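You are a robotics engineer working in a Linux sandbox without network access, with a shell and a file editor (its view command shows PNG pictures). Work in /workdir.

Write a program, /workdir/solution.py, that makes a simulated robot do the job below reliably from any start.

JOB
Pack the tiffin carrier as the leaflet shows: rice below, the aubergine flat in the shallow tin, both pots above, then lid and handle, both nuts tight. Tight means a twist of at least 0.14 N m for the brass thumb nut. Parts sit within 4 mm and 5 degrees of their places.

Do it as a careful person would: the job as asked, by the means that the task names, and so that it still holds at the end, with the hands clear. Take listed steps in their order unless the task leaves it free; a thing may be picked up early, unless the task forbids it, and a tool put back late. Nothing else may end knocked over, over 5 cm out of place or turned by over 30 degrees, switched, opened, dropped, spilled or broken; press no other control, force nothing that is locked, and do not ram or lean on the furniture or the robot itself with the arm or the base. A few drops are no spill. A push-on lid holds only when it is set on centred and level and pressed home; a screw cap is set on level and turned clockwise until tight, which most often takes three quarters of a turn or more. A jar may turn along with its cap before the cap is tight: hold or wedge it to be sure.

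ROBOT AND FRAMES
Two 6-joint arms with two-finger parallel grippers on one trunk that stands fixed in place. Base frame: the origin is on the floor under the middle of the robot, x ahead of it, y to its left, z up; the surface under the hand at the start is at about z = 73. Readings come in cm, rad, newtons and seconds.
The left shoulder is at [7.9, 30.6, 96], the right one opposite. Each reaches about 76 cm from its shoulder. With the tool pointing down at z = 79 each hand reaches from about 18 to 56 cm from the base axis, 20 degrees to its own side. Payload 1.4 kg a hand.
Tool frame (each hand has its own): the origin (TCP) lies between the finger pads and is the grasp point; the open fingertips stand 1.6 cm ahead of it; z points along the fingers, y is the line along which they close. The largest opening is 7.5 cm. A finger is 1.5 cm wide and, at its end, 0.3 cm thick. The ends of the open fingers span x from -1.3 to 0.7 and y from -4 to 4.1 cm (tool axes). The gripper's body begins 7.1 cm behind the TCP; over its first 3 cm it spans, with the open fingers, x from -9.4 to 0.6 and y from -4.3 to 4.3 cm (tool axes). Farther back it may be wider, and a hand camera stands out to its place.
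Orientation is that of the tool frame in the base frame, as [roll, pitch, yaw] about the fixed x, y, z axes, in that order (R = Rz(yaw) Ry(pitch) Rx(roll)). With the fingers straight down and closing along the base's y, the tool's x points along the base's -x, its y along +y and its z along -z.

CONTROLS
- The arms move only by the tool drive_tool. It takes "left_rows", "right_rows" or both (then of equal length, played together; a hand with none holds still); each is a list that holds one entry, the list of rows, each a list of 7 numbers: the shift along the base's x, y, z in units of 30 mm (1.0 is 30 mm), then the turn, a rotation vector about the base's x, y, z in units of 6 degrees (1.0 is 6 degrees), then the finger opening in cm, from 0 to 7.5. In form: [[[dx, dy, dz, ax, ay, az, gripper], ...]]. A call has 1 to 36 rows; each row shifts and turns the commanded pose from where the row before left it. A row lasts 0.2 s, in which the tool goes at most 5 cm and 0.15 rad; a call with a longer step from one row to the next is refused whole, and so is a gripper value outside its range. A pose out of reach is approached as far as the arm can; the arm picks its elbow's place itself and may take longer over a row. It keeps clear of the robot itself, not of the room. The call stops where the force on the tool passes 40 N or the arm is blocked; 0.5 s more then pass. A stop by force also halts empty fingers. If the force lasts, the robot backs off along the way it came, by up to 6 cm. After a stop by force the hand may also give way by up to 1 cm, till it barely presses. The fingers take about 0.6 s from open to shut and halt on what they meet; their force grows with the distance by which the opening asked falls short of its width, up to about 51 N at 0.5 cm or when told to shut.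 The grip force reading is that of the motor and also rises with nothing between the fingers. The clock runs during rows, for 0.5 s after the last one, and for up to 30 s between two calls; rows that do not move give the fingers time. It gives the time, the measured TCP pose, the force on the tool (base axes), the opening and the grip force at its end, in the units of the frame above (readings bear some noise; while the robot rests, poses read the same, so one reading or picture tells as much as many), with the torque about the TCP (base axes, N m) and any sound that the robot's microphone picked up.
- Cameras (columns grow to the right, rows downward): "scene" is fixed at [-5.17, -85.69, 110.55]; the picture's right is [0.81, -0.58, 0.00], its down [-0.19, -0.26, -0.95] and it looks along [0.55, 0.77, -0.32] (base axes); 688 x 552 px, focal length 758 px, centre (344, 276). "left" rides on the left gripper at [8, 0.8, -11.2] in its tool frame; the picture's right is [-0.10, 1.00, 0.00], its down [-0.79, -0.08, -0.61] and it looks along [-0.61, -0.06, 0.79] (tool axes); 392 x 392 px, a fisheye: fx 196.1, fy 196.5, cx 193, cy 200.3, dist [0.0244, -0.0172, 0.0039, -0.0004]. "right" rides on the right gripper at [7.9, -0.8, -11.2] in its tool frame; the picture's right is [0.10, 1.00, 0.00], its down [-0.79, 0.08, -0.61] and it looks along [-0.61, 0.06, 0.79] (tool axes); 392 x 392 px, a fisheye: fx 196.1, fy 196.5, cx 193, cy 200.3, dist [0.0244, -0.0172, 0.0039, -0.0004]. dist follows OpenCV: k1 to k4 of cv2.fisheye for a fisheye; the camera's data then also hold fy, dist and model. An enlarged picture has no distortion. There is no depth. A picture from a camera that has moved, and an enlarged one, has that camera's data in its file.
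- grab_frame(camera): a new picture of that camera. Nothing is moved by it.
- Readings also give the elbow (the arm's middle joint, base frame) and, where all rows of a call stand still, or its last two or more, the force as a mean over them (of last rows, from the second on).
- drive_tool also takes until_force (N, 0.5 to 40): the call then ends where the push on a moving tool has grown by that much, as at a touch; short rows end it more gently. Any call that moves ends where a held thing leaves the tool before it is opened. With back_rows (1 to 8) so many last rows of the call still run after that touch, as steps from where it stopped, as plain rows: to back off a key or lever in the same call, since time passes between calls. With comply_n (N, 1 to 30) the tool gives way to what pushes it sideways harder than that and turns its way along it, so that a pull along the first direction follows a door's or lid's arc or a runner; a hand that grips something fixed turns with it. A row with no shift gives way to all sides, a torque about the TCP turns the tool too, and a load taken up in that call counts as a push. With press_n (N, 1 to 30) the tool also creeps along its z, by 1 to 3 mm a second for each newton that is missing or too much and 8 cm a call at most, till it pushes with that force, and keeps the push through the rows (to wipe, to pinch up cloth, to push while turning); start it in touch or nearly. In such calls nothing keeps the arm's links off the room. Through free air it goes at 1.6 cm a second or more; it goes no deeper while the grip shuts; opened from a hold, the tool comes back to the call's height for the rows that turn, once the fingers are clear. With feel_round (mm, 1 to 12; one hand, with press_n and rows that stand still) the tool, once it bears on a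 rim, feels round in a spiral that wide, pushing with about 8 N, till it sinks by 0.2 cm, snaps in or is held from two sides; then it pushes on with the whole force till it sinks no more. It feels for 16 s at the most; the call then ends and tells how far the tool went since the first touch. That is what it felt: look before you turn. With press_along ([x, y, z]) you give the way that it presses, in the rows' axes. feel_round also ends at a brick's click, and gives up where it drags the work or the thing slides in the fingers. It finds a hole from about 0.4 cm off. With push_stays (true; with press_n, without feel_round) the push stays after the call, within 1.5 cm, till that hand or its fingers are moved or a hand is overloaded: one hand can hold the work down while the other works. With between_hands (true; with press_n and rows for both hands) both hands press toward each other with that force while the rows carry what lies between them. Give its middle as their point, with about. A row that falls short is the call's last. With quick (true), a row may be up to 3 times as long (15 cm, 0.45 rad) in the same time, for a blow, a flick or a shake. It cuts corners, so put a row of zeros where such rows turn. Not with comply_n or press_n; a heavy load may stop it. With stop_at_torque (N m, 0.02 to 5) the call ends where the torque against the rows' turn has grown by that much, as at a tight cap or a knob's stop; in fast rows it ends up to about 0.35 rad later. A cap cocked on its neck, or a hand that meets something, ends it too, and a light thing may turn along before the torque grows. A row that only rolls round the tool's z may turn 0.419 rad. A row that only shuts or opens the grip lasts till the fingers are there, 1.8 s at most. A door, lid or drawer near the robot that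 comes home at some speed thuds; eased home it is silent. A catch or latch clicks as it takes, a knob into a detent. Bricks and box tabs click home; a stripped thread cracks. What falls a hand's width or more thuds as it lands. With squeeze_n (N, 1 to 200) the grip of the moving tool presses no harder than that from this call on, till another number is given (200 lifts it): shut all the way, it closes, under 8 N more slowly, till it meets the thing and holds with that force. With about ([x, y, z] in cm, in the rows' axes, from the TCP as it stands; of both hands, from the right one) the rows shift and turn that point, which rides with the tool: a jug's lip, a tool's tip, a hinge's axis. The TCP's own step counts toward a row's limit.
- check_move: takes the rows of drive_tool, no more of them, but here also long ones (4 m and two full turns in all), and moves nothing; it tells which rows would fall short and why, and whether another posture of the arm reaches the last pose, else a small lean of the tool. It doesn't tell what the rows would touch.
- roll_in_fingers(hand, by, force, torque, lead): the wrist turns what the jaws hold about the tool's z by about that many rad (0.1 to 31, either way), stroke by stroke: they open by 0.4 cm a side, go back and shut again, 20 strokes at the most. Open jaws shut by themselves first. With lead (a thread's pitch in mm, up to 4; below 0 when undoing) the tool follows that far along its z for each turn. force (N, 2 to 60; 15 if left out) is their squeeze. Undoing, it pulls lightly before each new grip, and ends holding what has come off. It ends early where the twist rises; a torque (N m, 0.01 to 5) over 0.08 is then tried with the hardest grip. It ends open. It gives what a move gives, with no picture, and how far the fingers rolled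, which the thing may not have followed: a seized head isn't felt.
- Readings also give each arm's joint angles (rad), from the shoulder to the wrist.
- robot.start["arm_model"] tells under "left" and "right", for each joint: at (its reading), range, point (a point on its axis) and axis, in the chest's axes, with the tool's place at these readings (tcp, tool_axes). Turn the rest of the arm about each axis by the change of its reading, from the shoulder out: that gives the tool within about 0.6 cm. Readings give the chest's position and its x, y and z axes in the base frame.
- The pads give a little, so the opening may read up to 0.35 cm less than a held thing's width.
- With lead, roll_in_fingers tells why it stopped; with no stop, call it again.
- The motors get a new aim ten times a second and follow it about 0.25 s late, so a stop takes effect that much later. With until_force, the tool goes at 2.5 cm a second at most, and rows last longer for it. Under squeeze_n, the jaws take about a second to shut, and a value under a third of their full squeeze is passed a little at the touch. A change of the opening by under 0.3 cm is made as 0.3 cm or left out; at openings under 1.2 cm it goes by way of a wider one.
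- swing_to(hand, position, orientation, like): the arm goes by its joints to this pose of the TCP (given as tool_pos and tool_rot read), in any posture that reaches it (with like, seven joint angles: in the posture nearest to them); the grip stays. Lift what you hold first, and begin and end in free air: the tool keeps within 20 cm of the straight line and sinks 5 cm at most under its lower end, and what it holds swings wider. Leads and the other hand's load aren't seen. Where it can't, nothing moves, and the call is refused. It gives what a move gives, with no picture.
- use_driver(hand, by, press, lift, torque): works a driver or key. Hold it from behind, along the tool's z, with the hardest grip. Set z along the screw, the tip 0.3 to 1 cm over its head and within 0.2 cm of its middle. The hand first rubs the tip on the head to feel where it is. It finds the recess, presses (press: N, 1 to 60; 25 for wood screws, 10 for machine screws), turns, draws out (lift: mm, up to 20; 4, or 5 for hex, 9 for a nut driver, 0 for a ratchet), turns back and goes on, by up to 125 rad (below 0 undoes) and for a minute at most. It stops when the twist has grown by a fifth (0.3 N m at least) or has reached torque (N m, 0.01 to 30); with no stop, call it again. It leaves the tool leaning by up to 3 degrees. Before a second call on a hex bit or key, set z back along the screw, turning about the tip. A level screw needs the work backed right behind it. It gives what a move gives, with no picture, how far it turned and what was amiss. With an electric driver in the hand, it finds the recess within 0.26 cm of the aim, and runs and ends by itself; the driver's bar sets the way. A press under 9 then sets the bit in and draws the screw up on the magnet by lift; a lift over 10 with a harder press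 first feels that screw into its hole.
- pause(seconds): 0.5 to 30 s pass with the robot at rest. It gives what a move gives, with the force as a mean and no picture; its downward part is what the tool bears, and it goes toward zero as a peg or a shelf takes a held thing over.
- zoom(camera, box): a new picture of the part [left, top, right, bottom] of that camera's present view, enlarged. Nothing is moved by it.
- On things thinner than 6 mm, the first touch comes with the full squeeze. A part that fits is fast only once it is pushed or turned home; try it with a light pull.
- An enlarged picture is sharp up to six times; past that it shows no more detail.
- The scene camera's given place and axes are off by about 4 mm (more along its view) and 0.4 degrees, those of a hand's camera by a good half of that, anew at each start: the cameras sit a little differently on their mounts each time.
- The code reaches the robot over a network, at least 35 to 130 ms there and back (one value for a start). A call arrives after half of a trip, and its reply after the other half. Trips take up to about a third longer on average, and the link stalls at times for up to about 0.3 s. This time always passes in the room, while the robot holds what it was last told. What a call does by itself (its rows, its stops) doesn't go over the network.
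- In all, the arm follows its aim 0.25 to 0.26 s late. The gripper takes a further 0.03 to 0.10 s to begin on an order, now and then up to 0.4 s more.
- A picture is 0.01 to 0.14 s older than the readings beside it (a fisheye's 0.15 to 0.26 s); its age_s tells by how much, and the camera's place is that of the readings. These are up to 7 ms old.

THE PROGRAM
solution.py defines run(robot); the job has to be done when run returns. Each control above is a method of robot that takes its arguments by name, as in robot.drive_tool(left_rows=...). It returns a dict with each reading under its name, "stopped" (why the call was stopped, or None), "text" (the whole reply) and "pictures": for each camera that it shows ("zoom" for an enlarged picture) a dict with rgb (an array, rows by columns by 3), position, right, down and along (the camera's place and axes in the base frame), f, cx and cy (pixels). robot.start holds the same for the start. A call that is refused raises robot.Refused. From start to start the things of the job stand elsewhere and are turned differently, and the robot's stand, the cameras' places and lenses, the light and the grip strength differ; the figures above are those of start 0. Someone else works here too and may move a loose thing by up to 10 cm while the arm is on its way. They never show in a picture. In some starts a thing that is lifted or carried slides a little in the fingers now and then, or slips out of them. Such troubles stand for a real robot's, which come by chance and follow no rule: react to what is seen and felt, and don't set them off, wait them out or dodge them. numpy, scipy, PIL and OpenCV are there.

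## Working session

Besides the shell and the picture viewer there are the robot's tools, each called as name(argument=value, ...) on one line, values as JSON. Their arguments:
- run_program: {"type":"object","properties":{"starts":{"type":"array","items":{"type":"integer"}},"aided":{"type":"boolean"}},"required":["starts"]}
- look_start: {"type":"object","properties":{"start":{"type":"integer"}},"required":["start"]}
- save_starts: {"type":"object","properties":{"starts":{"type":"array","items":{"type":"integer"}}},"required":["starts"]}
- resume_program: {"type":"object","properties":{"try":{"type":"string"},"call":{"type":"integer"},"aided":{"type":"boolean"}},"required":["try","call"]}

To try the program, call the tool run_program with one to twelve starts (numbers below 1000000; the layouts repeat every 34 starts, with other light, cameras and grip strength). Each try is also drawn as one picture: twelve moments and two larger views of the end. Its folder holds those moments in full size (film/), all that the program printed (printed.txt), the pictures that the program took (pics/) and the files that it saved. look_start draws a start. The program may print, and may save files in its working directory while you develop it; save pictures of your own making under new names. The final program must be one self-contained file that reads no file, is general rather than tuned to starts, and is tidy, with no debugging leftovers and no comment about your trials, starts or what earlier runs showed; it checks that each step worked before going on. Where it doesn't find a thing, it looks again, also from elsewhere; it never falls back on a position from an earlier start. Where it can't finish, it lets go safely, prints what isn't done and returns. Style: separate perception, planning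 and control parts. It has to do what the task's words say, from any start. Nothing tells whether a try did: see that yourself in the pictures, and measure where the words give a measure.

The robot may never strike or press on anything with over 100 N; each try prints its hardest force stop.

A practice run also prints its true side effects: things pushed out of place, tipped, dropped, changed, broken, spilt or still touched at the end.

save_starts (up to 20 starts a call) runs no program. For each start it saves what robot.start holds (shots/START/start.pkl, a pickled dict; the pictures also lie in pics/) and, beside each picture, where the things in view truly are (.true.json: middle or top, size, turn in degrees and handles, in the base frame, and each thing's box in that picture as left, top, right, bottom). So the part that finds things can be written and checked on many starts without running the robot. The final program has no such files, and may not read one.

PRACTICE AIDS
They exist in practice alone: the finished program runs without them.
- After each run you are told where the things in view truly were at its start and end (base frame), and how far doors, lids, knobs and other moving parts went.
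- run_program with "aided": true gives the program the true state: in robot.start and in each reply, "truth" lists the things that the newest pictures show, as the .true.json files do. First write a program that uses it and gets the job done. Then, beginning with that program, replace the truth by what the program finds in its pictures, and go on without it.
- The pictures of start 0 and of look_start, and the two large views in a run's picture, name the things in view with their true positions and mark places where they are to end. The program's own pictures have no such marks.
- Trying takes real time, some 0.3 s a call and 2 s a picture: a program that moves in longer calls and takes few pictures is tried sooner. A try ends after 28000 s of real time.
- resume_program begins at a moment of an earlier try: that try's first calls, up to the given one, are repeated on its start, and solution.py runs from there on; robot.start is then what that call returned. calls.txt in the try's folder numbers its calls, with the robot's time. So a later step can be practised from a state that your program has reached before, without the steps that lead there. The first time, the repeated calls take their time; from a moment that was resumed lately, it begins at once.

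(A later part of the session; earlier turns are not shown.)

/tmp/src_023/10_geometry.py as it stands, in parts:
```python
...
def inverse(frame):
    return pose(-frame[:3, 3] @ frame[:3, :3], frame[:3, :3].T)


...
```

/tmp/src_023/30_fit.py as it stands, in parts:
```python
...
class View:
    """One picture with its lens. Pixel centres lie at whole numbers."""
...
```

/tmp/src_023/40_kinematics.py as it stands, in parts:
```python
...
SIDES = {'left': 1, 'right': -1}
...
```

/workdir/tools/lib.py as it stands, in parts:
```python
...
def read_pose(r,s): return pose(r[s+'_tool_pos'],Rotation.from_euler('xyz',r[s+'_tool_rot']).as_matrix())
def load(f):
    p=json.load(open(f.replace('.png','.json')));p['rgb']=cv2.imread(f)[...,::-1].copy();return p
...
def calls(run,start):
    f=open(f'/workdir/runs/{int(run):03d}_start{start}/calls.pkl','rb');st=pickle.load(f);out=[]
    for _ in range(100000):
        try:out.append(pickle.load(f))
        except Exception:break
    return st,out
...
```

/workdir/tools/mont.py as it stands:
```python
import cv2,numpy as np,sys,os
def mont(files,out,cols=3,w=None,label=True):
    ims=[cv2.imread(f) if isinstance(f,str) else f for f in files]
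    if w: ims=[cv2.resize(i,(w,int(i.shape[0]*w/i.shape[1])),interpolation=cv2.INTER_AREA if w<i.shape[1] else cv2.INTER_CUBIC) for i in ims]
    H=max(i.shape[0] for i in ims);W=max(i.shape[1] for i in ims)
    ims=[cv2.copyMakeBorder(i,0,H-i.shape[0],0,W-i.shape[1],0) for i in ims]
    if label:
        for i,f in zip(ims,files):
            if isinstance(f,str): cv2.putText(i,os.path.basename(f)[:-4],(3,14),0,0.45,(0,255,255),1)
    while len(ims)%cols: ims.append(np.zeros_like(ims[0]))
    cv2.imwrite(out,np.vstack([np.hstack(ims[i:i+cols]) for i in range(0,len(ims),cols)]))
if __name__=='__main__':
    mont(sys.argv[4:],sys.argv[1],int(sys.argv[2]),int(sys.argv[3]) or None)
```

run_program(starts=[2006,2009,2012,2015,2018,2021,2024,2027,2030,2033,2036,2039])

```text
start 2006: the program ran to its end; ended at 1155 s after 835 calls; force stops 0; side effects: none; picture: runs/023_start2006/film.png
truly, at the start (base frame, cm): tiffin frame middle [46.3, -7.0, 82.8], turned -90.0 degrees; rice tin middle [51.8, 13.5, 76.6], turned -90.0 degrees; shallow tin middle [34.8, 11.5, 75.7], turned -90.0 degrees; deep tin middle [51.8, -27.0, 76.6], turned -90.0 degrees; golden aubergine round middle [37.3, 30.4, 75.6], turned 106.0 degrees; golden aubergine round middle [23.9, 7.7, 75.0], turned -149.0 degrees; golden aubergine round middle [45.9, 27.2, 75.6], turned 110.0 degrees; dal pot middle [50.5, -45.2, 75.9], turned -111.0 degrees; chutney pot middle [36.7, -47.8, 75.4], turned -48.0 degrees; tiffin lid middle [35.2, -33.3, 75.5], turned 0.0 degrees; handle bar middle [24.6, -8.5, 76.7], turned 87.0 degrees; brass thumb nut middle [24.7, -23.7, 75.0], turned 75.0 degrees; brass thumb nut middle [25.4, -35.5, 75.0], turned 18.0 degrees; green styling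 board middle [41.3, -7.0, 73.6], turned -90.0 degrees; long platter middle [37.8, 27.2, 74.5], turned -90.0 degrees
truly, at the end (base frame, cm): tiffin frame middle [36.8, -6.5, 82.8], turned -62.0 degrees; rice tin middle [36.9, -6.4, 77.1], turned -62.0 degrees; shallow tin middle [36.9, -6.6, 81.0], turned -61.0 degrees; deep tin middle [36.8, -6.6, 84.9], turned -62.0 degrees; golden aubergine round middle [39.5, -5.3, 80.7], turned 60.0 degrees; golden aubergine round middle [34.2, -4.9, 80.7], turned -91.0 degrees; golden aubergine round middle [36.8, -9.9, 80.7], turned 2.0 degrees; dal pot middle [35.6, -3.9, 84.6], turned 113.0 degrees; chutney pot middle [38.4, -9.2, 84.6], turned 13.0 degrees; tiffin lid middle [36.7, -6.7, 88.0], turned -31.0 degrees; handle bar middle [36.8, -6.6, 91.9], turned -62.0 degrees; brass thumb nut middle [33.3, 0.0, 90.7], turned 1.0 degrees; brass thumb nut middle [40.4, -13.0, 90.7], turned 6.0 degrees; long platter middle [37.8, 27.2, 74.5], turned -90.0 degrees; green styling board middle [41.3, -7.0, 73.6], turned -90.0 degrees; red towel middle [57.1, 42.8, 75.5], its own corners [[66.4, 35.6, 73.1], [55.7, 44.8, 73.1], [52.1, 36.2, 73.1], [65.2, 47.2, 73.1]], 21% lying open
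The carrier is packed, and both nuts are tight.

start 2009: the program ran to its end; ended at 1175 s after 870 calls; force stops 0; side effects: none; picture: runs/023_start2009/film.png
truly, at the start (base frame, cm): tiffin frame middle [50.1, 10.1, 82.8], turned -180.0 degrees; rice tin middle [56.8, 33.5, 76.6], turned -90.0 degrees; shallow tin middle [39.8, 31.5, 75.7], turned -90.0 degrees; deep tin middle [56.8, -7.0, 76.6], turned -90.0 degrees; golden aubergine round middle [30.2, 51.2, 75.5], turned -176.0 degrees; golden aubergine round middle [42.8, 47.2, 75.6], turned 10.0 degrees; golden aubergine round middle [50.8, 47.2, 75.6], turned 110.0 degrees; dal pot middle [64.5, -24.5, 75.9], turned -120.0 degrees; chutney pot middle [34.0, -27.1, 75.6], turned -8.0 degrees; tiffin lid middle [39.3, -4.5, 75.5], turned -90.0 degrees; handle bar middle [35.8, 13.0, 76.7], turned -90.0 degrees; brass thumb nut middle [38.4, -19.2, 75.0], turned 94.0 degrees; brass thumb nut middle [42.1, -13.9, 75.0], turned -70.0 degrees; green styling board middle [46.3, 13.0, 73.6], turned -90.0 degrees; long platter middle [42.8, 47.2, 74.5], turned -90.0 degrees; dish cloth middle [2.9, -72.9, 91.1], its own corners [[18.2, -56.8, 91.1], [-12.0, -57.6, 91.1], [-11.8, -88.0, 91.1], [18.5, -87.2, 91.1]], 100% lying open
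truly, at the end (base frame, cm): tiffin frame middle [34.4, -5.9, 82.8], turned 149.0 degrees; rice tin middle [34.4, -5.9, 77.1], turned 150.0 degrees; shallow tin middle [34.5, -5.9, 81.0], turned 150.0 degrees; deep tin middle [34.5, -5.8, 84.9], turned 149.0 degrees; tiffin lid middle [34.5, -5.7, 88.0], turned -91.0 degrees; handle bar middle [34.6, -5.8, 91.9], turned -31.0 degrees; brass thumb nut middle [28.0, -2.1, 90.7], turned 169.0 degrees; brass thumb nut middle [40.8, -9.7, 90.7], turned -52.0 degrees; green styling board middle [46.3, 13.0, 73.6], turned -90.0 degrees; long platter middle [42.8, 47.2, 74.5], turned -90.0 degrees
The carrier is packed, and both nuts are tight.

start 2012: the program ran to its end; ended at 731 s after 554 calls; force stops 0; side effects: tf chutney on the floor; picture: runs/023_start2012/film.png
truly, at the start (base frame, cm): tiffin frame middle [56.3, 2.2, 82.8], turned -90.0 degrees; rice tin middle [61.7, 22.7, 76.6], turned -90.0 degrees; shallow tin middle [43.4, 20.1, 75.7], turned 176.0 degrees; deep tin middle [61.8, -17.8, 76.6], turned -90.0 degrees; golden aubergine round middle [38.2, 34.3, 75.6], turned -64.0 degrees; golden aubergine round middle [47.2, 41.9, 74.8], turned -130.0 degrees; golden aubergine round middle [55.7, 36.4, 75.6], turned 110.0 degrees; dal pot middle [65.0, -39.3, 75.3], turned -92.0 degrees; chutney pot middle [36.1, -28.5, 75.9], turned 145.0 degrees; tiffin lid middle [44.3, -15.3, 75.5], turned -90.0 degrees; handle bar middle [33.7, -2.0, 76.7], turned 99.0 degrees; brass thumb nut middle [35.2, -20.5, 75.0], turned 77.0 degrees; brass thumb nut middle [43.4, -35.9, 75.0], turned -75.0 degrees; long platter middle [47.7, 36.4, 74.5], turned -90.0 degrees; green styling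 board middle [51.3, 2.2, 73.6], turned -90.0 degrees
truly, at the end (base frame, cm): tiffin frame middle [39.1, 2.7, 82.8], turned -91.0 degrees; rice tin middle [39.1, 2.7, 77.1], turned -91.0 degrees; shallow tin middle [39.1, 2.5, 81.0], turned 89.0 degrees; deep tin middle [39.2, 2.7, 84.9], turned -91.0 degrees; dal pot middle [39.4, 5.6, 84.6], turned 22.0 degrees; tiffin lid middle [44.3, -15.3, 75.5], turned -90.0 degrees; handle bar middle [41.7, -42.9, 75.5], turned -30.0 degrees; brass thumb nut middle [35.3, -20.5, 75.0], turned 77.0 degrees; brass thumb nut middle [43.4, -35.9, 75.0], turned -75.0 degrees; long platter middle [47.7, 36.4, 74.5], turned -90.0 degrees; green styling board middle [51.3, 2.2, 73.6], turned -90.0 degrees
Trying again: stopped in row 9 (right hand): the held thing left the tool; the commanded pose is now the measured one
Gave up (not found: chutney pot). Not done: chutney pot, lid, handle, nut, nut.

start 2015: the program ran to its end; ended at 1197 s after 860 calls; force stops 0; side effects: none; picture: runs/023_start2015/film.png
truly, at the start (base frame, cm): tiffin frame middle [45.1, -6.8, 82.8], turned -90.0 degrees; rice tin middle [50.8, 13.7, 76.6], turned -90.0 degrees; shallow tin middle [33.7, 11.8, 75.7], turned -90.0 degrees; deep tin middle [50.4, -26.8, 76.6], turned -90.0 degrees; golden aubergine round middle [22.5, 9.6, 75.0], turned -81.0 degrees; golden aubergine round middle [31.6, 30.5, 75.6], turned -110.0 degrees; golden aubergine round middle [47.5, 26.9, 75.6], turned 112.0 degrees; dal pot middle [51.5, -47.2, 75.5], turned -74.0 degrees; chutney pot middle [40.3, -42.9, 75.9], turned -23.0 degrees; tiffin lid middle [33.0, -24.2, 75.5], turned -90.0 degrees; handle bar middle [30.0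, -9.2, 76.7], turned -49.0 degrees; brass thumb nut middle [30.8, -45.5, 75.0], turned -37.0 degrees; brass thumb nut middle [26.0, -41.4, 75.0], turned -103.0 degrees; green styling board middle [40.1, -6.8, 73.6], turned -90.0 degrees; long platter middle [36.9, 27.5, 74.5], turned -90.0 degrees
truly, at the end (base frame, cm): tiffin frame middle [30.8, -6.2, 82.8], turned -31.0 degrees; rice tin middle [30.9, -6.2, 77.1], turned 149.0 degrees; shallow tin middle [30.9, -6.2, 81.0], turned -30.0 degrees; deep tin middle [30.9, -6.2, 84.9], turned -30.0 degrees; golden aubergine round middle [34.3, -6.2, 80.7], turned 112.0 degrees; golden aubergine round middle [29.4, -8.6, 80.7], turned -156.0 degrees; golden aubergine round middle [29.4, -3.5, 80.7], turned 6.0 degrees; dal pot middle [33.7, -7.5, 84.6], turned -31.0 degrees; chutney pot middle [28.6, -4.6, 84.6], turned -112.0 degrees; tiffin lid middle [30.9, -6.3, 88.0], turned -122.0 degrees; handle bar middle [30.7, -6.3, 91.9], turned 149.0 degrees; brass thumb nut middle [24.5, -2.4, 90.7], turned 82.0 degrees; brass thumb nut middle [37.2, -10.0, 90.7], turned -117.0 degrees; long platter middle [36.9, 27.5, 74.5], turned -90.0 degrees; green styling board middle [40.1, -6.7, 73.6], turned -90.0 degrees; red towel middle [57.1, 42.8, 75.5], its own corners [[66.4, 35.6, 73.1], [55.7, 44.8, 73.1], [52.1, 36.2, 73.1], [65.2, 47.2, 73.1]], 21% lying open
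Trying again: the shallow tin has moved
The carrier is packed, and both nuts are tight.

start 2018: the program ran to its end; ended at 1179 s after 870 calls; force stops 0; side effects: none; picture: runs/023_start2018/film.png
truly, at the start (base frame, cm): tiffin frame middle [51.3, 3.0, 82.8], turned -90.0 degrees; rice tin middle [56.8, 23.5, 76.6], turned -90.0 degrees; shallow tin middle [39.8, 21.5, 75.7], turned -90.0 degrees; deep tin middle [56.8, -17.0, 76.6], turned -90.0 degrees; golden aubergine round middle [34.7, 41.8, 75.3], turned -173.0 degrees; golden aubergine round middle [43.0, 42.2, 75.1], turned -7.0 degrees; golden aubergine round middle [50.8, 37.2, 75.6], turned 110.0 degrees; dal pot middle [64.2, -33.5, 75.9], turned 49.0 degrees; chutney pot middle [39.6, -36.8, 75.7], turned 42.0 degrees; tiffin lid middle [39.3, -14.5, 75.5], turned -90.0 degrees; handle bar middle [29.0, 16.6, 76.7], turned -90.0 degrees; brass thumb nut middle [52.5, -37.8, 73.8], turned -153.0 degrees; brass thumb nut middle [28.9, -13.1, 75.0], turned -116.0 degrees; green styling board middle [46.3, 3.0, 73.6], turned -90.0 degrees; long platter middle [42.8, 37.2, 74.5], turned -90.0 degrees
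truly, at the end (base frame, cm): tiffin frame middle [34.4, 3.6, 82.8], turned -122.0 degrees; rice tin middle [34.4, 3.7, 77.1], turned -122.0 degrees; shallow tin middle [34.5, 3.6, 81.0], turned -122.0 degrees; deep tin middle [34.5, 3.7, 84.9], turned -122.0 degrees; tiffin lid middle [34.6, 3.7, 88.0], turned -62.0 degrees; handle bar middle [34.4, 3.6, 91.9], turned 58.0 degrees; brass thumb nut middle [38.3, 9.9, 90.7], turned -20.0 degrees; brass thumb nut middle [30.5, -2.6, 90.7], turned 78.0 degrees; long platter middle [42.8, 37.2, 74.5], turned -90.0 degrees; green styling board middle [46.3, 3.0, 73.6], turned -90.0 degrees
The carrier is packed, and both nuts are tight.

start 2021: the program ran to its end; ended at 778 s after 504 calls; force stops 1, the hardest at 40 N; side effects: tf rice on the floor; tf shallow on the floor; tf frame is still touched; picture: runs/023_start2021/film.png
truly, at the start (base frame, cm): tiffin frame middle [52.5, 16.1, 82.8], turned -90.0 degrees; rice tin middle [55.4, 35.7, 76.6], turned -90.0 degrees; shallow tin middle [34.0, 34.3, 75.7], turned 156.0 degrees; deep tin middle [56.7, -6.6, 76.6], turned 80.0 degrees; golden aubergine round middle [38.9, 54.8, 74.9], turned 58.0 degrees; golden aubergine round middle [47.2, 49.1, 75.6], turned 108.0 degrees; golden aubergine round middle [55.2, 49.8, 75.4], turned 23.0 degrees; dal pot middle [57.7, -29.9, 74.7], turned 15.0 degrees; chutney pot middle [41.9, -20.0, 75.9], turned -132.0 degrees; tiffin lid middle [37.7, -2.3, 75.5], turned -90.0 degrees; handle bar middle [37.9, 15.4, 76.7], turned 93.0 degrees; brass thumb nut middle [34.7, -25.1, 74.0], turned 76.0 degrees; brass thumb nut middle [32.7, -18.7, 75.0], turned 86.0 degrees; green styling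 board middle [44.8, 15.2, 73.6], turned -90.0 degrees; long platter middle [41.4, 49.4, 74.5], turned -90.0 degrees; tiffin leaflet middle [77.5, 17.2, 86.3], turned -86.0 degrees
truly, at the end (base frame, cm): tiffin frame middle [19.3, 2.1, 80.4], turned -90.0 degrees; shallow tin middle [28.9, 3.7, 3.9], turned -176.0 degrees; deep tin middle [56.8, -6.6, 76.6], turned 80.0 degrees; golden aubergine round middle [38.9, 55.2, 74.8], turned 59.0 degrees; golden aubergine round middle [27.6, 10.4, 75.0], turned 17.0 degrees; golden aubergine round middle [55.3, 49.8, 75.4], turned 24.0 degrees; dal pot middle [57.7, -29.9, 74.7], turned 15.0 degrees; chutney pot middle [41.9, -20.0, 75.9], turned -132.0 degrees; tiffin lid middle [43.9, -31.6, 74.3], turned -138.0 degrees; handle bar middle [37.9, 15.4, 76.7], turned 93.0 degrees; brass thumb nut middle [34.7, -25.1, 74.0], turned 76.0 degrees; brass thumb nut middle [32.7, -18.7, 75.0], turned 87.0 degrees; green styling board middle [44.9, 15.2, 73.6], turned -90.0 degrees; long platter middle [41.4, 49.4, 74.5], turned -90.0 degrees
Trying again: stopped in row 4 (left hand): the force on the tool passed its limit at 40 N (the readings are from after the stop); the commanded pose is now the measured one
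Trying again: the arm fell short
Trying again: the arm fell short
Trying again: the arm fell short
Trying again: stopped in row 12 (left hand): the held thing left the tool; the commanded pose is now the measured one
Gave up (not found: frame). Not done: aubergine round, aubergine round, aubergine round, deep tin, dal pot, chutney pot, lid, handle, nut, nut.

start 2024: the program ran to its end; ended at 1275 s after 954 calls; force stops 0; side effects: none; picture: runs/023_start2024/film.png
truly, at the start (base frame, cm): tiffin frame middle [56.3, -7.0, 82.8], turned -90.0 degrees; rice tin middle [61.8, 13.5, 76.6], turned -90.0 degrees; shallow tin middle [44.8, 11.5, 75.7], turned -90.0 degrees; deep tin middle [61.8, -27.0, 76.6], turned -90.0 degrees; golden aubergine round middle [36.8, 33.9, 74.5], turned -46.0 degrees; golden aubergine round middle [44.2, 32.2, 75.1], turned 92.0 degrees; golden aubergine round middle [55.8, 27.2, 75.6], turned 110.0 degrees; dal pot middle [59.8, -47.1, 75.6], turned -175.0 degrees; chutney pot middle [51.8, -40.5, 75.9], turned -90.0 degrees; tiffin lid middle [42.9, -26.4, 75.5], turned 47.0 degrees; handle bar middle [41.7, -6.7, 76.7], turned -117.0 degrees; brass thumb nut middle [44.3, -42.6, 75.0], turned -50.0 degrees; brass thumb nut middle [38.5, -42.4, 75.0], turned 101.0 degrees; long platter middle [47.8, 27.2, 74.5], turned -90.0 degrees; red towel middle [67.1, 42.8, 75.5], its own corners [[76.4, 35.6, 73.1], [65.7, 44.8, 73.1], [62.1, 36.2, 73.1], [75.1, 47.3, 73.1]], 21% lying open; dish cloth middle [7.9, -92.9, 91.1], its own corners [[23.2, -76.8, 91.1], [-7.0, -77.6, 91.1], [-6.8, -108.0, 91.1], [23.5, -107.2, 91.1]], 100% lying open
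truly, at the end (base frame, cm): tiffin frame middle [39.9, 3.5, 82.8], turned -124.0 degrees; rice tin middle [39.9, 3.6, 77.1], turned -124.0 degrees; shallow tin middle [39.9, 3.4, 81.0], turned -124.0 degrees; deep tin middle [40.0, 3.5, 84.9], turned -124.0 degrees; tiffin lid middle [40.0, 3.5, 88.0], turned 29.0 degrees; handle bar middle [39.8, 3.4, 91.9], turned -124.0 degrees; brass thumb nut middle [35.8, -2.7, 90.7], turned 9.0 degrees; brass thumb nut middle [44.0, 9.6, 90.7], turned -156.0 degrees; long platter middle [47.8, 27.2, 74.5], turned -90.0 degrees; green styling board middle [51.3, -7.0, 73.6], turned -90.0 degrees
Trying again: the deep tin is not where it was
The carrier is packed, and both nuts are tight.

start 2027: the program ran to its end; ended at 1171 s after 861 calls; force stops 0; side effects: none; picture: runs/023_start2027/film.png
truly, at the start (base frame, cm): tiffin frame middle [51.2, -7.6, 82.8], turned -90.0 degrees; rice tin middle [56.7, 12.9, 76.6], turned -90.0 degrees; shallow tin middle [39.7, 10.8, 75.7], turned -90.0 degrees; deep tin middle [56.8, -27.6, 76.6], turned -90.0 degrees; golden aubergine round middle [28.9, 30.6, 75.3], turned 112.0 degrees; golden aubergine round middle [42.7, 33.2, 74.5], turned -74.0 degrees; golden aubergine round middle [50.7, 26.6, 75.6], turned 110.0 degrees; dal pot middle [63.8, -44.7, 75.9], turned 36.0 degrees; chutney pot middle [53.5, -44.8, 75.9], turned 35.0 degrees; tiffin lid middle [39.3, -25.2, 75.5], turned -90.0 degrees; handle bar middle [32.3, -8.2, 76.7], turned -54.0 degrees; brass thumb nut middle [38.7, -48.0, 73.8], turned -76.0 degrees; brass thumb nut middle [36.2, -41.7, 75.0], turned -25.0 degrees; long platter middle [42.6, 26.5, 74.5], turned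 -90.0 degrees; green styling board middle [46.2, -7.6, 73.6], turned -90.0 degrees; red towel middle [62.1, 42.8, 75.5], its own corners [[71.4, 35.6, 73.1], [60.7, 44.8, 73.1], [57.1, 36.2, 73.1], [70.2, 47.2, 73.1]], 21% lying open
truly, at the end (base frame, cm): tiffin frame middle [34.5, -6.9, 82.8], turned -28.0 degrees; rice tin middle [34.5, -6.8, 77.1], turned 152.0 degrees; shallow tin middle [34.5, -6.8, 81.0], turned -28.0 degrees; deep tin middle [34.5, -6.7, 84.9], turned -28.0 degrees; golden aubergine round middle [33.0, -9.6, 80.7], turned -93.0 degrees; golden aubergine round middle [37.6, -6.9, 80.7], turned 41.0 degrees; golden aubergine round middle [32.9, -4.1, 80.7], turned 52.0 degrees; dal pot middle [37.0, -7.9, 84.6], turned 46.0 degrees; chutney pot middle [31.9, -5.2, 84.6], turned 125.0 degrees; tiffin lid middle [34.5, -6.6, 88.0], turned -59.0 degrees; handle bar middle [34.3, -6.9, 91.9], turned -29.0 degrees; brass thumb nut middle [41.0, -10.4, 90.7], turned 48.0 degrees; brass thumb nut middle [28.0, -3.3, 90.7], turned 86.0 degrees; long platter middle [42.6, 26.5, 74.5], turned -90.0 degrees; green styling board middle [46.2, -7.6, 73.6], turned -90.0 degrees
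Trying again: stopped in row 5 (left hand): the held thing left the tool; the commanded pose is now the measured one
The carrier is packed, and both nuts are tight.

start 2030: the program ran to its end; ended at 1362 s after 1057 calls; force stops 0; side effects: none; picture: runs/023_start2030/film.png
truly, at the start (base frame, cm): tiffin frame middle [57.9, 6.4, 82.8], turned -89.0 degrees; rice tin middle [57.0, 26.5, 76.6], turned -90.0 degrees; shallow tin middle [34.7, 25.9, 75.7], turned -81.0 degrees; deep tin middle [57.1, -14.0, 76.6], turned -90.0 degrees; golden aubergine round middle [30.5, 41.1, 75.5], turned 133.0 degrees; golden aubergine round middle [42.8, 42.2, 75.6], turned 94.0 degrees; golden aubergine round middle [55.1, 39.8, 75.6], turned -70.0 degrees; dal pot middle [58.8, -31.7, 75.9], turned 155.0 degrees; chutney pot middle [36.0, -34.2, 75.5], turned 132.0 degrees; tiffin lid middle [39.6, -11.5, 75.5], turned -90.0 degrees; handle bar middle [42.1, 4.6, 76.7], turned -114.0 degrees; brass thumb nut middle [46.3, -32.6, 75.0], turned -81.0 degrees; brass thumb nut middle [42.7, -22.0, 75.0], turned 112.0 degrees; green styling board middle [46.5, 6.0, 73.6], turned -90.0 degrees; long platter middle [43.0, 40.2, 74.5], turned -90.0 degrees; dish cloth middle [2.9, -82.9, 91.1], its own corners [[18.2, -66.8, 91.1], [-12.0, -67.6, 91.1], [-11.8, -98.0, 91.1], [18.5, -97.2, 91.1]], 100% lying open
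truly, at the end (base frame, cm): tiffin frame middle [35.3, -10.8, 82.8], turned -30.0 degrees; rice tin middle [35.3, -10.9, 77.1], turned 150.0 degrees; shallow tin middle [35.4, -10.9, 81.0], turned -29.0 degrees; deep tin middle [35.5, -10.8, 84.9], turned 150.0 degrees; tiffin lid middle [35.5, -10.7, 88.0], turned -75.0 degrees; handle bar middle [35.2, -10.8, 91.9], turned -30.0 degrees; brass thumb nut middle [28.9, -7.1, 90.7], turned 16.0 degrees; brass thumb nut middle [41.8, -14.5, 90.7], turned 52.0 degrees; green styling board middle [46.6, 6.0, 73.6], turned -90.0 degrees; long platter middle [43.0, 40.2, 74.5], turned -90.0 degrees
Trying again: stopped in row 4 (right hand): the held thing left the tool; the commanded pose is now the measured one
Trying again: the nut does not go over the rods
The carrier is packed, and both nuts are tight.

start 2033: the program ran to its end; ended at 285 s after 212 calls; force stops 0; side effects: none; picture: runs/023_start2033/film.png
truly, at the start (base frame, cm): tiffin frame middle [51.3, 8.0, 82.8], turned -90.0 degrees; rice tin middle [56.8, 28.5, 76.6], turned -90.0 degrees; shallow tin middle [39.8, 26.5, 75.7], turned -90.0 degrees; deep tin middle [56.8, -12.0, 76.6], turned -90.0 degrees; golden aubergine round middle [42.2, 45.5, 75.6], turned -30.0 degrees; golden aubergine round middle [29.2, 18.3, 75.0], turned -178.0 degrees; golden aubergine round middle [56.7, 42.1, 75.4], turned -49.0 degrees; dal pot middle [56.2, -35.2, 74.7], turned -14.0 degrees; chutney pot middle [46.1, -30.0, 75.9], turned 86.0 degrees; tiffin lid middle [39.3, -9.5, 75.5], turned -90.0 degrees; handle bar middle [35.8, 8.0, 76.7], turned -90.0 degrees; brass thumb nut middle [39.9, -27.7, 75.0], turned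 48.0 degrees; brass thumb nut middle [29.7, -13.5, 75.0], turned 148.0 degrees; green styling board middle [46.3, 8.0, 73.6], turned -90.0 degrees; long platter middle [42.8, 42.2, 74.5], turned -90.0 degrees
truly, at the end (base frame, cm): tiffin frame middle [51.3, 8.0, 82.8], turned -90.0 degrees; rice tin middle [56.8, 28.5, 76.6], turned -90.0 degrees; shallow tin middle [39.8, 26.5, 75.7], turned -90.0 degrees; deep tin middle [56.8, -12.0, 76.6], turned -90.0 degrees; golden aubergine round middle [42.2, 45.5, 75.6], turned -30.0 degrees; golden aubergine round middle [29.3, 18.2, 75.0], turned -178.0 degrees; golden aubergine round middle [56.7, 42.1, 75.4], turned -49.0 degrees; dal pot middle [56.2, -35.2, 74.7], turned -14.0 degrees; chutney pot middle [46.1, -30.0, 75.9], turned 86.0 degrees; tiffin lid middle [42.8, -42.9, 74.3], turned -136.0 degrees; handle bar middle [40.3, 15.4, 76.7], turned -1.0 degrees; brass thumb nut middle [39.9, -27.7, 75.0], turned 48.0 degrees; brass thumb nut middle [29.7, -13.5, 75.0], turned 148.0 degrees; long platter middle [42.8, 42.2, 74.5], turned -90.0 degrees; green styling board middle [46.3, 8.0, 73.6], turned -90.0 degrees
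Trying again: the frame has moved
Trying again: the frame has moved
Trying again: the frame has moved
Trying again: the frame has moved
Trying again: the frame has moved
Trying again: the frame has moved
Trying again: the frame has moved
Trying again: the frame has moved
Gave up (the frame has moved). Not done: rice tin, shallow tin, aubergine round, aubergine round, aubergine round, deep tin, dal pot, chutney pot, lid, handle, nut, nut.

start 2036: the program ran to its end; ended at 851 s after 607 calls; force stops 0; side effects: none; picture: runs/023_start2036/film.png
truly, at the start (base frame, cm): tiffin frame middle [41.1, 6.3, 82.8], turned -89.0 degrees; rice tin middle [46.4, 26.9, 76.6], turned -89.0 degrees; shallow tin middle [29.4, 24.7, 75.7], turned -89.0 degrees; deep tin middle [52.1, -22.3, 76.6], turned 2.0 degrees; golden aubergine round middle [18.2, 37.1, 75.3], turned -38.0 degrees; golden aubergine round middle [18.6, 28.5, 75.0], turned -116.0 degrees; golden aubergine round middle [48.6, 41.4, 75.0], turned -102.0 degrees; dal pot middle [45.3, -35.6, 74.7], turned -96.0 degrees; chutney pot middle [38.6, -27.8, 75.9], turned 0.0 degrees; tiffin lid middle [29.3, -11.3, 75.5], turned -89.0 degrees; handle bar middle [25.6, 6.1, 76.7], turned -89.0 degrees; brass thumb nut middle [27.8, -26.1, 75.0], turned 108.0 degrees; brass thumb nut middle [24.8, -31.5, 75.0], turned 55.0 degrees; green styling board middle [36.1, 6.2, 73.6], turned -89.0 degrees; long platter middle [32.2, 40.4, 74.5], turned -89.0 degrees; tiffin leaflet middle [70.7, 12.6, 86.3], turned -94.0 degrees
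truly, at the end (base frame, cm): tiffin frame middle [31.8, -10.7, 82.8], turned -29.0 degrees; rice tin middle [31.8, -10.6, 77.1], turned 151.0 degrees; shallow tin middle [31.9, -10.8, 81.0], turned -28.0 degrees; deep tin middle [31.8, -10.8, 84.9], turned -28.0 degrees; dal pot middle [41.7, -20.7, 77.0], turned -38.0 degrees; chutney pot middle [38.6, -27.9, 75.9], turned 1.0 degrees; tiffin lid middle [32.8, -40.7, 74.3], turned 150.0 degrees; handle bar middle [25.6, 6.1, 76.7], turned -89.0 degrees; brass thumb nut middle [27.8, -26.1, 75.0], turned 108.0 degrees; brass thumb nut middle [24.8, -31.5, 75.0], turned 55.0 degrees; green styling board middle [36.1, 6.2, 73.6], turned -89.0 degrees; long platter middle [32.2, 40.4, 74.5], turned -89.0 degrees
Trying again: stopped in row 12 (right hand): the held thing left the tool; the commanded pose is now the measured one
Gave up (not found: dal pot). Not done: dal pot, chutney pot, lid, handle, nut, nut.

start 2039: the program ran to its end; ended at 1171 s after 844 calls; force stops 0; side effects: none; picture: runs/023_start2039/film.png
truly, at the start (base frame, cm): tiffin frame middle [45.9, 6.5, 82.8], turned -91.0 degrees; rice tin middle [51.7, 26.9, 76.6], turned -91.0 degrees; shallow tin middle [32.1, 26.7, 75.7], turned -24.0 degrees; deep tin middle [51.0, -13.6, 76.6], turned -91.0 degrees; golden aubergine round middle [24.6, 44.7, 75.4], turned 180.0 degrees; golden aubergine round middle [38.5, 46.2, 74.9], turned -15.0 degrees; golden aubergine round middle [56.9, 40.1, 75.0], turned -116.0 degrees; dal pot middle [55.3, -33.7, 75.6], turned 165.0 degrees; chutney pot middle [36.9, -29.2, 75.9], turned -27.0 degrees; tiffin lid middle [28.7, -11.6, 75.5], turned 88.0 degrees;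 handle bar middle [25.5, 5.4, 76.7], turned -71.0 degrees; brass thumb nut middle [25.3, -25.3, 75.0], turned -172.0 degrees; brass thumb nut middle [47.3, -30.5, 75.0], turned 100.0 degrees; long platter middle [38.0, 40.9, 74.5], turned -91.0 degrees; green styling board middle [40.9, 6.6, 73.6], turned -91.0 degrees; red towel middle [57.1, 57.8, 75.5], its own corners [[66.4, 50.6, 73.1], [55.7, 59.8, 73.1], [52.1, 51.2, 73.1], [65.2, 62.2, 73.1]], 21% lying open
truly, at the end (base frame, cm): tiffin frame middle [38.9, 7.0, 82.8], turned -122.0 degrees; rice tin middle [38.9, 7.0, 77.1], turned -121.0 degrees; shallow tin middle [38.9, 7.1, 81.0], turned 58.0 degrees; deep tin middle [39.0, 6.9, 84.9], turned -122.0 degrees; tiffin lid middle [39.0, 6.8, 88.0], turned 43.0 degrees; handle bar middle [38.8, 6.8, 91.9], turned 59.0 degrees; brass thumb nut middle [42.8, 13.3, 90.7], turned 55.0 degrees; brass thumb nut middle [35.0, 0.7, 90.7], turned 149.0 degrees; long platter middle [38.0, 40.9, 74.5], turned -91.0 degrees; green styling board middle [40.9, 6.6, 73.6], turned -91.0 degrees
The carrier is packed, and both nuts are tight.
```

```bash
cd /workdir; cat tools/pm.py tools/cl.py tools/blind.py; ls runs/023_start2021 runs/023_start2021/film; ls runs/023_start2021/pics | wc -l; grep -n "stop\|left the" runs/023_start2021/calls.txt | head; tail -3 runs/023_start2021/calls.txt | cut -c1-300
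```

```text
# pm.py RUN START t0 t1 [filter] [step]: montage of the program's pictures between two times
import sys,glob,cv2,numpy as np,json,os
run,st,t0,t1=int(sys.argv[1]),sys.argv[2],float(sys.argv[3]),float(sys.argv[4]);flt=sys.argv[5] if len(sys.argv)>5 else '';step=int(sys.argv[6]) if len(sys.argv)>6 else 1
d=f'/workdir/runs/{run:03d}_start{st}';T={int(l.split()[0]):float(l.split()[1]) for l in open(d+'/calls.txt') if l[0].isdigit()}
N=sorted({int(os.path.basename(f).split('_')[0]) for f in glob.glob(d+'/pics/*.png')}-{0});CS=[l.split() for l in open(d+'/calls.txt') if 'drive' not in l];T={n:float(c[1]) for n,c in zip(N,CS)};K={n:c[0] for n,c in zip(N,CS)}
fs=[f for f in sorted(glob.glob(d+'/pics/*.png'),key=lambda f:int(os.path.basename(f).split('_')[0])) if t0<=T.get(int(os.path.basename(f).split('_')[0]),-1)<=t1 and flt in os.path.basename(f)][::step]
W=int(os.environ.get('W',200));C=int(os.environ.get('C',7));ims=[]
for f in fs[:C*6]:
    n=int(os.path.basename(f).split('_')[0]);im=cv2.resize((255*(cv2.imread(f)/255)**.7).astype('u1')[::-1,::-1],(W,W),interpolation=cv2.INTER_AREA);cv2.putText(im,f'{n} c{K[n]} {T[n]:.0f}s',(2,12),0,.45,(0,255,255));ims.append(im)
print(len(fs));ims+=[0*ims[0]]*(-len(ims)%C)
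cv2.imwrite('/workdir/pics/m.jpg',np.vstack([np.hstack(ims[i:i+C]) for i in range(0,len(ims),C)]))
from lib import *
run,s,a,b=map(int,sys.argv[1:5])
st,cs=calls(run,s)
for i in range(a-1,b):
    n,k,r=cs[i]
    side='left' if 'left_rows' in k or k.get('camera')=='left' else 'right'
    T=r.get('truth') or [];T=T['things'] if isinstance(T,dict) else T
    f=[t for t in T if 'frame' in t['name']];nu=[t for t in T if 'nut' in t['name'] and t['centre'][2]>85];ba=[t for t in T if 'bar' in t['name']]
    rows=np.array(k[side+'_rows'][0]) if side+'_rows' in k else None
    print(i+1,n[:5],side[0], '' if rows is None else f"n{len(rows)} d{rows[:,:3].sum(0)*3} r{rows[:,3:6].sum(0)*6} g{rows[-1,6]:.1f}", r.get(side+'_tool_pos'), r.get(side+'_tool_rot'),'F',r.get(side+'_contact_force'),'w',r.get(side+'_grip_width'), [(t['centre'][:2],t['yaw']) for t in f+nu])
# perception-only replay of one insertion of a final (log-less) run
from lib import *
import io
exec(open('/workdir/src/90_dev.py').read().replace("cv2.imwrite(f'dbg/","cv2.imwrite(f'/tmp/dbg/"));os.makedirs('/tmp/dbg',exist_ok=True)
class Feed:
    class Refused(Exception):pass
    def __init__(s,run,st):
        s.start=pickle.load(open(f'/workdir/shots/{st}/start.pkl','rb'));s.n=0
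        s.f={int(os.path.basename(f).split('_')[0]):f for f in glob.glob(f'/workdir/runs/{run:03d}_start{st}/pics/*.png')}
    def nxt(s):return min(k for k in s.f if k>s.n)
    def side(s):return s.f[s.nxt()].split('_')[-1][:-4]
    def grab_frame(s,camera,box=None):
        _flush();assert s.side()==('zoom' if box else camera),(s.nxt(),camera,box);D.pic=D.n=s.n=s.nxt();return {'pictures':{'zoom' if box else camera:load(s.f[s.n])}}
    zoom=grab_frame
def stage(run,st,index,car,first,at=None):
    "first: number of the first fisheye of the pick"
    D.log=io.StringIO();D.im=None;r=Feed(run,st);pk=Packer(r);E=pk.estimate
    for _ in range(6):
        e=arm_of(pk,r.side()).eye;e.look();e.calibrate();E.board.known or e.find_board()
    E.put(pk.carrier,upright(car[0],car[1],BOARD_Z,car[2]*DEG),spread_of(.8,.02,.05,3))
    for b,(n,sh,g) in zip(list(pk.loose),LEAFLET[:index]):
        if sh is NUT:E.bodies.remove(b)
        elif sh is BAR:E.put(b,g.copy(),spread_of(.1,.05,1,1),pk.carrier)
        else:E.merge(b,pk.carrier,g)
        pk.loose.remove(b)
    def reg(e,v):
        C=pk.carrier;cam=e.camera.pose
        f=max((e.fit(v,C.shape,cam@pose(rotation=rot(np.array((x,y,0))*DEG))@inverse(cam)@C.pose,E.spread(C,e.camera)+C.shape.spread(.5,.5,1,3)) for x in(-6,-3,0,3,6) for y in(-6,-3,0,3,6)),key=lambda f:f.quality)
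        l('p6 reg',f.quality,(cam@f.pose)[:3,3]);E.absorb(e.camera,C,f)
    for k in sorted(max(k for k in r.f if sd in r.f[k] and k<first) for sd in('left','right'))[::-1]:
        r.n=k-1;a=arm_of(pk,r.side());reg(a.eye,a.eye.snap())
        for _ in range(2):r.n=k-1;a.eye.look()
    r.n=first-1;arm=arm_of(pk,r.side());b=pk.loose[0];gr=GRIPS[b.kind]
    arm.eye.snap();r.n=first-1;G=gr.poses.reshape(-1,4,4);P=[raised(arm.hand.pose,-APPROACH)@inverse(g) for g in G];k=np.argmin([tilt_of(p) for p in P]) if at is None else at
    E.put(b,P[k],b.shape.spread(.4,.3,2,3));pk.confirm(arm,b);pk.confirm(arm,b)
    E.put(b,inverse(G[k]),b.shape.spread(.05,.05,.5,.5),arm.hand);arm.hand.opening=gr.width;pk.other(arm).hand.opening=7.5
    return pk,arm,b,r
def show(pat='obs|UNSEEN|confirm|SETB|THR'):
    _flush()
    for q in D.log.getvalue().split('\n'):
        if re.search(pat,q):print(re.sub(r' p\d+ t\d+ w\d+ u\d+','',re.sub(' +',' ',q)))
CASES={'1055':(20,1055,9,(40.2,4.6,-120),626,'oooLoooo'.replace('oooLoooo','oooLooooLo')),
       '1043':(20,1043,11,(36.2,6.8,-120),762,'ooopoFo'),
       '1037':(20,1037,11,(30.9,-3.5,-33),829,'ooopoFoooopoFooo')}
if __name__=='__main__':
  for c in sys.argv[1:]:
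    *a,ops=CASES[c];pk,arm,b,r=stage(*a);E=pk.estimate
    E.loosen(b,b.shape.spread(0.15,0.1,1 if b.shape is NUT else 3,3)+pivoting(b,12 if c=='1037' else 2));b0=b.local;sh=None
    for o in ops:
        if o=='o':
            if r.side()!=arm.side:pk.other(arm).eye.look()
            n=r.n;arm.eye.snap();r.n=n
            if sh:pk.went_on(arm,b,sh);sh=0
            else:
                if sh==0:E.loosen(b,pivoting(b,4));sh=None
                pk.observe(arm,b)
            l('THR',pk.threaded(b),carry(pk.in_carrier(b),HOLES[b.shape]).round(2).tolist(),'hand',(rotvec(b.local[:3,:3]@b0[:3,:3].T)/DEG).round())
        else:sh=.7 if o=='F' else .15
    del b0;print(c);show(os.environ.get('S','obs|UNSEEN|confirm|SETB|THR'))
runs/023_start2021:
calls.txt
film
film.png
pics
printed.txt
solution.py

runs/023_start2021/film:
00_0s.png
01_27s.png
02_73s.png
03_97s.png
04_139s.png
05_178s.png
06_250s.png
07_316s.png
08_434s.png
09_539s.png
10_704s.png
11_778s.png
504
502 772.1 s grab_frame
503 777.8 s drive_tool
504 777.9 s grab_frame
```

View /workdir/runs/023_start2021/film.png

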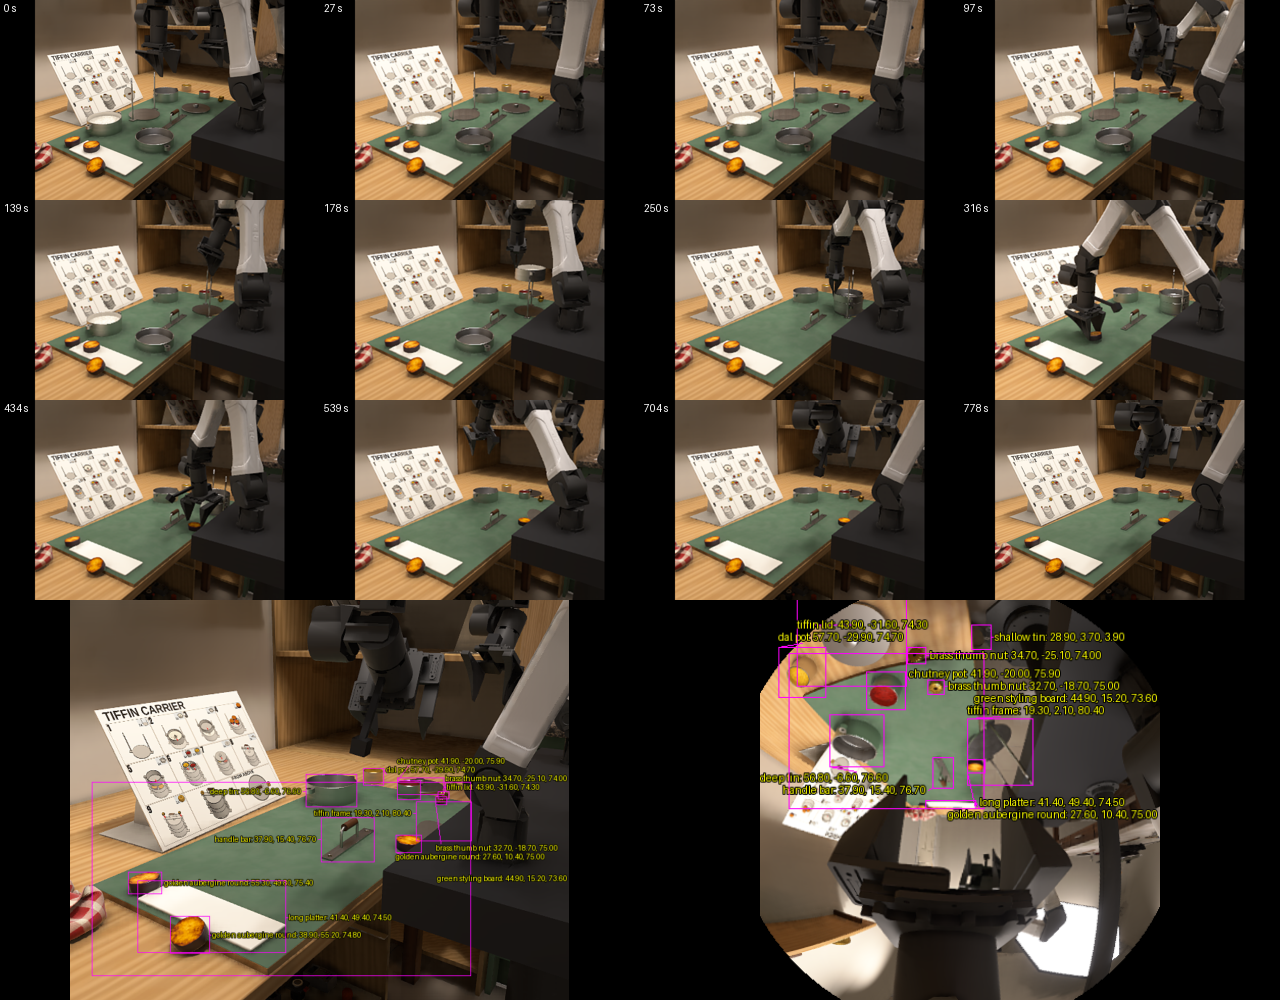

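```bash
cd /workdir && python3 tools/pm.py 23 2021 300 470; awk '$2>300 && $2<470 {printf "%s:%s:%s ", $1,$2,substr($4,1,1)}' runs/023_start2021/calls.txt; cat > tools/pp.py <<'EOF'
# pp.py RUN START t0 t1: tool poses at the fisheye pictures
from lib import *
run,st,t0,t1=int(sys.argv[1]),sys.argv[2],float(sys.argv[3]),float(sys.argv[4])
d=f'/workdir/runs/{run:03d}_start{st}'
F={int(os.path.basename(f).split('_')[0]):f for f in glob.glob(d+'/pics/*.png')};N=sorted(set(F)-{0});CS=[l.split() for l in open(d+'/calls.txt') if 'drive' not in l]
s0=pickle.load(open('/workdir/shots/0/start.pkl','rb'));M={s:inverse(read_pose(s0,s))@View(s0['pictures'][s]).reading for s in SIDES}
for n,c in zip(N,CS):
    sd=F[n].split('_')[-1][:-4]
    if t0<=float(c[1])<=t1 and sd in M:
        T=View(load(F[n])).reading@inverse(M[sd]);print(n,'c'+c[0],c[1],sd[0],T[:3,3].round(1),'z',T[:3,2].round(2),'x',T[:3,0].round(2))
EOF
cd tools; python3 pp.py 23 2021 300 470
```

```text
57
231:300.3:d 232:301.5:d 233:302.7:d 234:304.3:d 235:304.4:g 236:304.7:z 237:305.1:z 238:306.6:d 239:306.7:g 240:308.9:g 241:309.2:z 242:309.5:z 243:316.0:d 244:316.1:g 245:316.4:z 246:318.1:d 247:319.3:d 248:321.1:d 249:322.6:d 250:324.6:d 251:324.7:g 252:325.0:z 253:328.9:d 254:330.1:d 255:330.2:g 256:333.0:d 257:333.1:g 258:337.0:d 259:339.6:d 260:339.8:g 261:344.2:d 262:345.4:d 263:345.6:g 264:345.8:z 265:347.5:d 266:347.6:g 267:347.9:z 268:349.2:d 269:351.0:d 270:352.2:d 271:353.5:d 272:355.7:d 273:357.7:d 274:363.6:d 275:363.8:g 276:364.1:z 277:364.4:z 278:366.1:d 279:368.1:d 280:368.2:g 281:368.5:z 282:368.7:z 283:370.0:d 284:370.1:g 285:370.4:z 286:370.6:z 287:371.9:d 288:373.8:d 289:375.0:d 290:376.2:d 291:378.0:d 292:378.1:g 293:378.5:z 294:378.8:z 295:380.5:d 296:380.6:g 297:383.0:g 298:383.3:z 299:383.6:z 300:390.6:d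 301:390.7:g 302:392.7:g 303:392.9:z 304:399.6:d 305:399.7:g 306:400.1:z 307:401.7:d 308:403.7:d 309:404.9:d 310:407.0:d 311:407.1:g 312:407.4:z 313:411.0:d 314:412.2:d 315:412.3:g 316:415.1:d 317:415.2:g 318:424.3:d 319:427.0:d 320:427.1:g 321:430.4:d 322:430.5:g 323:430.8:z 324:432.4:d 325:432.6:g 326:433.0:z 327:434.2:d 328:436.0:d 329:437.2:d 330:439.6:d 331:441.7:d 332:447.0:d 333:447.1:g 334:447.4:z 335:447.7:z 336:449.6:d 337:451.6:d 338:452.8:d 339:452.9:g 340:453.2:z 341:453.5:z 342:455.3:d 343:456.5:d 344:457.7:d 345:458.9:d 346:460.1:d 347:461.3:d 348:461.4:g 349:461.7:z 350:461.9:z 351:463.3:d 352:464.5:d 353:465.7:d 354:466.9:d 355:468.2:d 356:469.4:d 268 c235 304.4 l [31.1 -3.6 83.1] z [ 0.13 -0.17 -0.98] x [-0.74  0.64 -0.21]
272 c239 306.7 r [ 26.3 -27.7 100. ] z [ 0.17  0.56 -0.81] x [-0.22 -0.78 -0.58]
273 c240 308.9 l [32.7 -6.4 83.2] z [ 0.19 -0.27 -0.94] x [-0.73  0.61 -0.32]
278 c244 316.1 l [41.3 35.9 76.7] z [ 0.09  0.02 -1.  ] x [-1.   -0.01 -0.09]
285 c251 324.7 l [42.6 34.5 80.3] z [ 0.18 -0.02 -0.98] x [-0.98 -0.01 -0.18]
289 c255 330.2 l [25.4 25.2 99.6] z [ 0.18 -0.8  -0.58] x [-0.19  0.55 -0.82]
292 c257 333.1 r [27.2 -9.1 99.4] z [ 0.23  0.49 -0.84] x [-0.4  -0.74 -0.54]
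295 c260 339.8 r [ 26.2 -27.9  99.7] z [ 0.2   0.56 -0.8 ] x [-0.22 -0.78 -0.59]
298 c263 345.6 l [41.8 34.3 80.4] z [ 0.16  0.04 -0.99] x [-0.95 -0.26 -0.17]
301 c266 347.6 l [42.1 34.7 78.1] z [ 0.16  0.04 -0.99] x [-0.95 -0.27 -0.17]
311 c275 363.8 l [27.7 -4.9 94.9] z [ 0.17 -0.07 -0.98] x [-0.92  0.36 -0.18]
316 c280 368.2 l [28.2 -5.  85.5] z [ 0.16 -0.06 -0.98] x [-0.92  0.35 -0.18]
321 c284 370.1 l [28.2 -4.9 84.9] z [ 0.16 -0.06 -0.98] x [-0.92  0.35 -0.18]
329 c292 378.1 l [30.  -7.  83.4] z [ 0.24 -0.15 -0.96] x [-0.91  0.33 -0.27]
333 c296 380.6 r [ 26.3 -27.9  99.8] z [ 0.2   0.56 -0.8 ] x [-0.21 -0.78 -0.59]
334 c297 383.0 l [29.9 -7.3 82.5] z [ 0.23 -0.13 -0.96] x [-0.91  0.32 -0.26]
339 c301 390.7 r [ 26.3 -27.9  99.8] z [ 0.2   0.56 -0.8 ] x [-0.21 -0.77 -0.6 ]
340 c302 392.7 l [38.1 39.5 76.3] z [-0.15  0.1  -0.98] x [-0.96 -0.25  0.12]
343 c305 399.7 l [29.1 17.2 77.7] z [ 0.03  0.13 -0.99] x [0.24 0.96 0.14]
349 c311 407.1 l [28.6 16.5 80.3] z [ 0.03  0.15 -0.99] x [0.27 0.95 0.15]
354 c315 412.3 l [25.4 25.1 99.5] z [ 0.19 -0.8  -0.58] x [-0.2   0.54 -0.82]
356 c317 415.2 r [27.6 -8.5 99.5] z [ 0.11  0.28 -0.95] x [-0.45 -0.84 -0.3 ]
359 c320 427.1 r [ 26.2 -27.9  99.5] z [ 0.15  0.55 -0.82] x [-0.16 -0.8  -0.57]
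361 c322 430.5 l [28.4 16.9 80.7] z [-0.09 -0.19 -0.98] x [ 0.25  0.95 -0.21]
364 c325 432.6 l [28.8 17.1 78.3] z [-0.09 -0.19 -0.98] x [ 0.24  0.95 -0.21]
373 c333 447.1 l [27.3 -5.3 94.8] z [ 0.17 -0.07 -0.98] x [-0.94  0.29 -0.19]
379 c339 452.9 l [27.3 -5.4 85.7] z [ 0.14 -0.02 -0.99] x [-0.95  0.29 -0.14]
389 c348 461.4 l [27.2 -5.3 85.3] z [ 0.09 -0.04 -1.  ] x [-0.95  0.29 -0.1 ]
```

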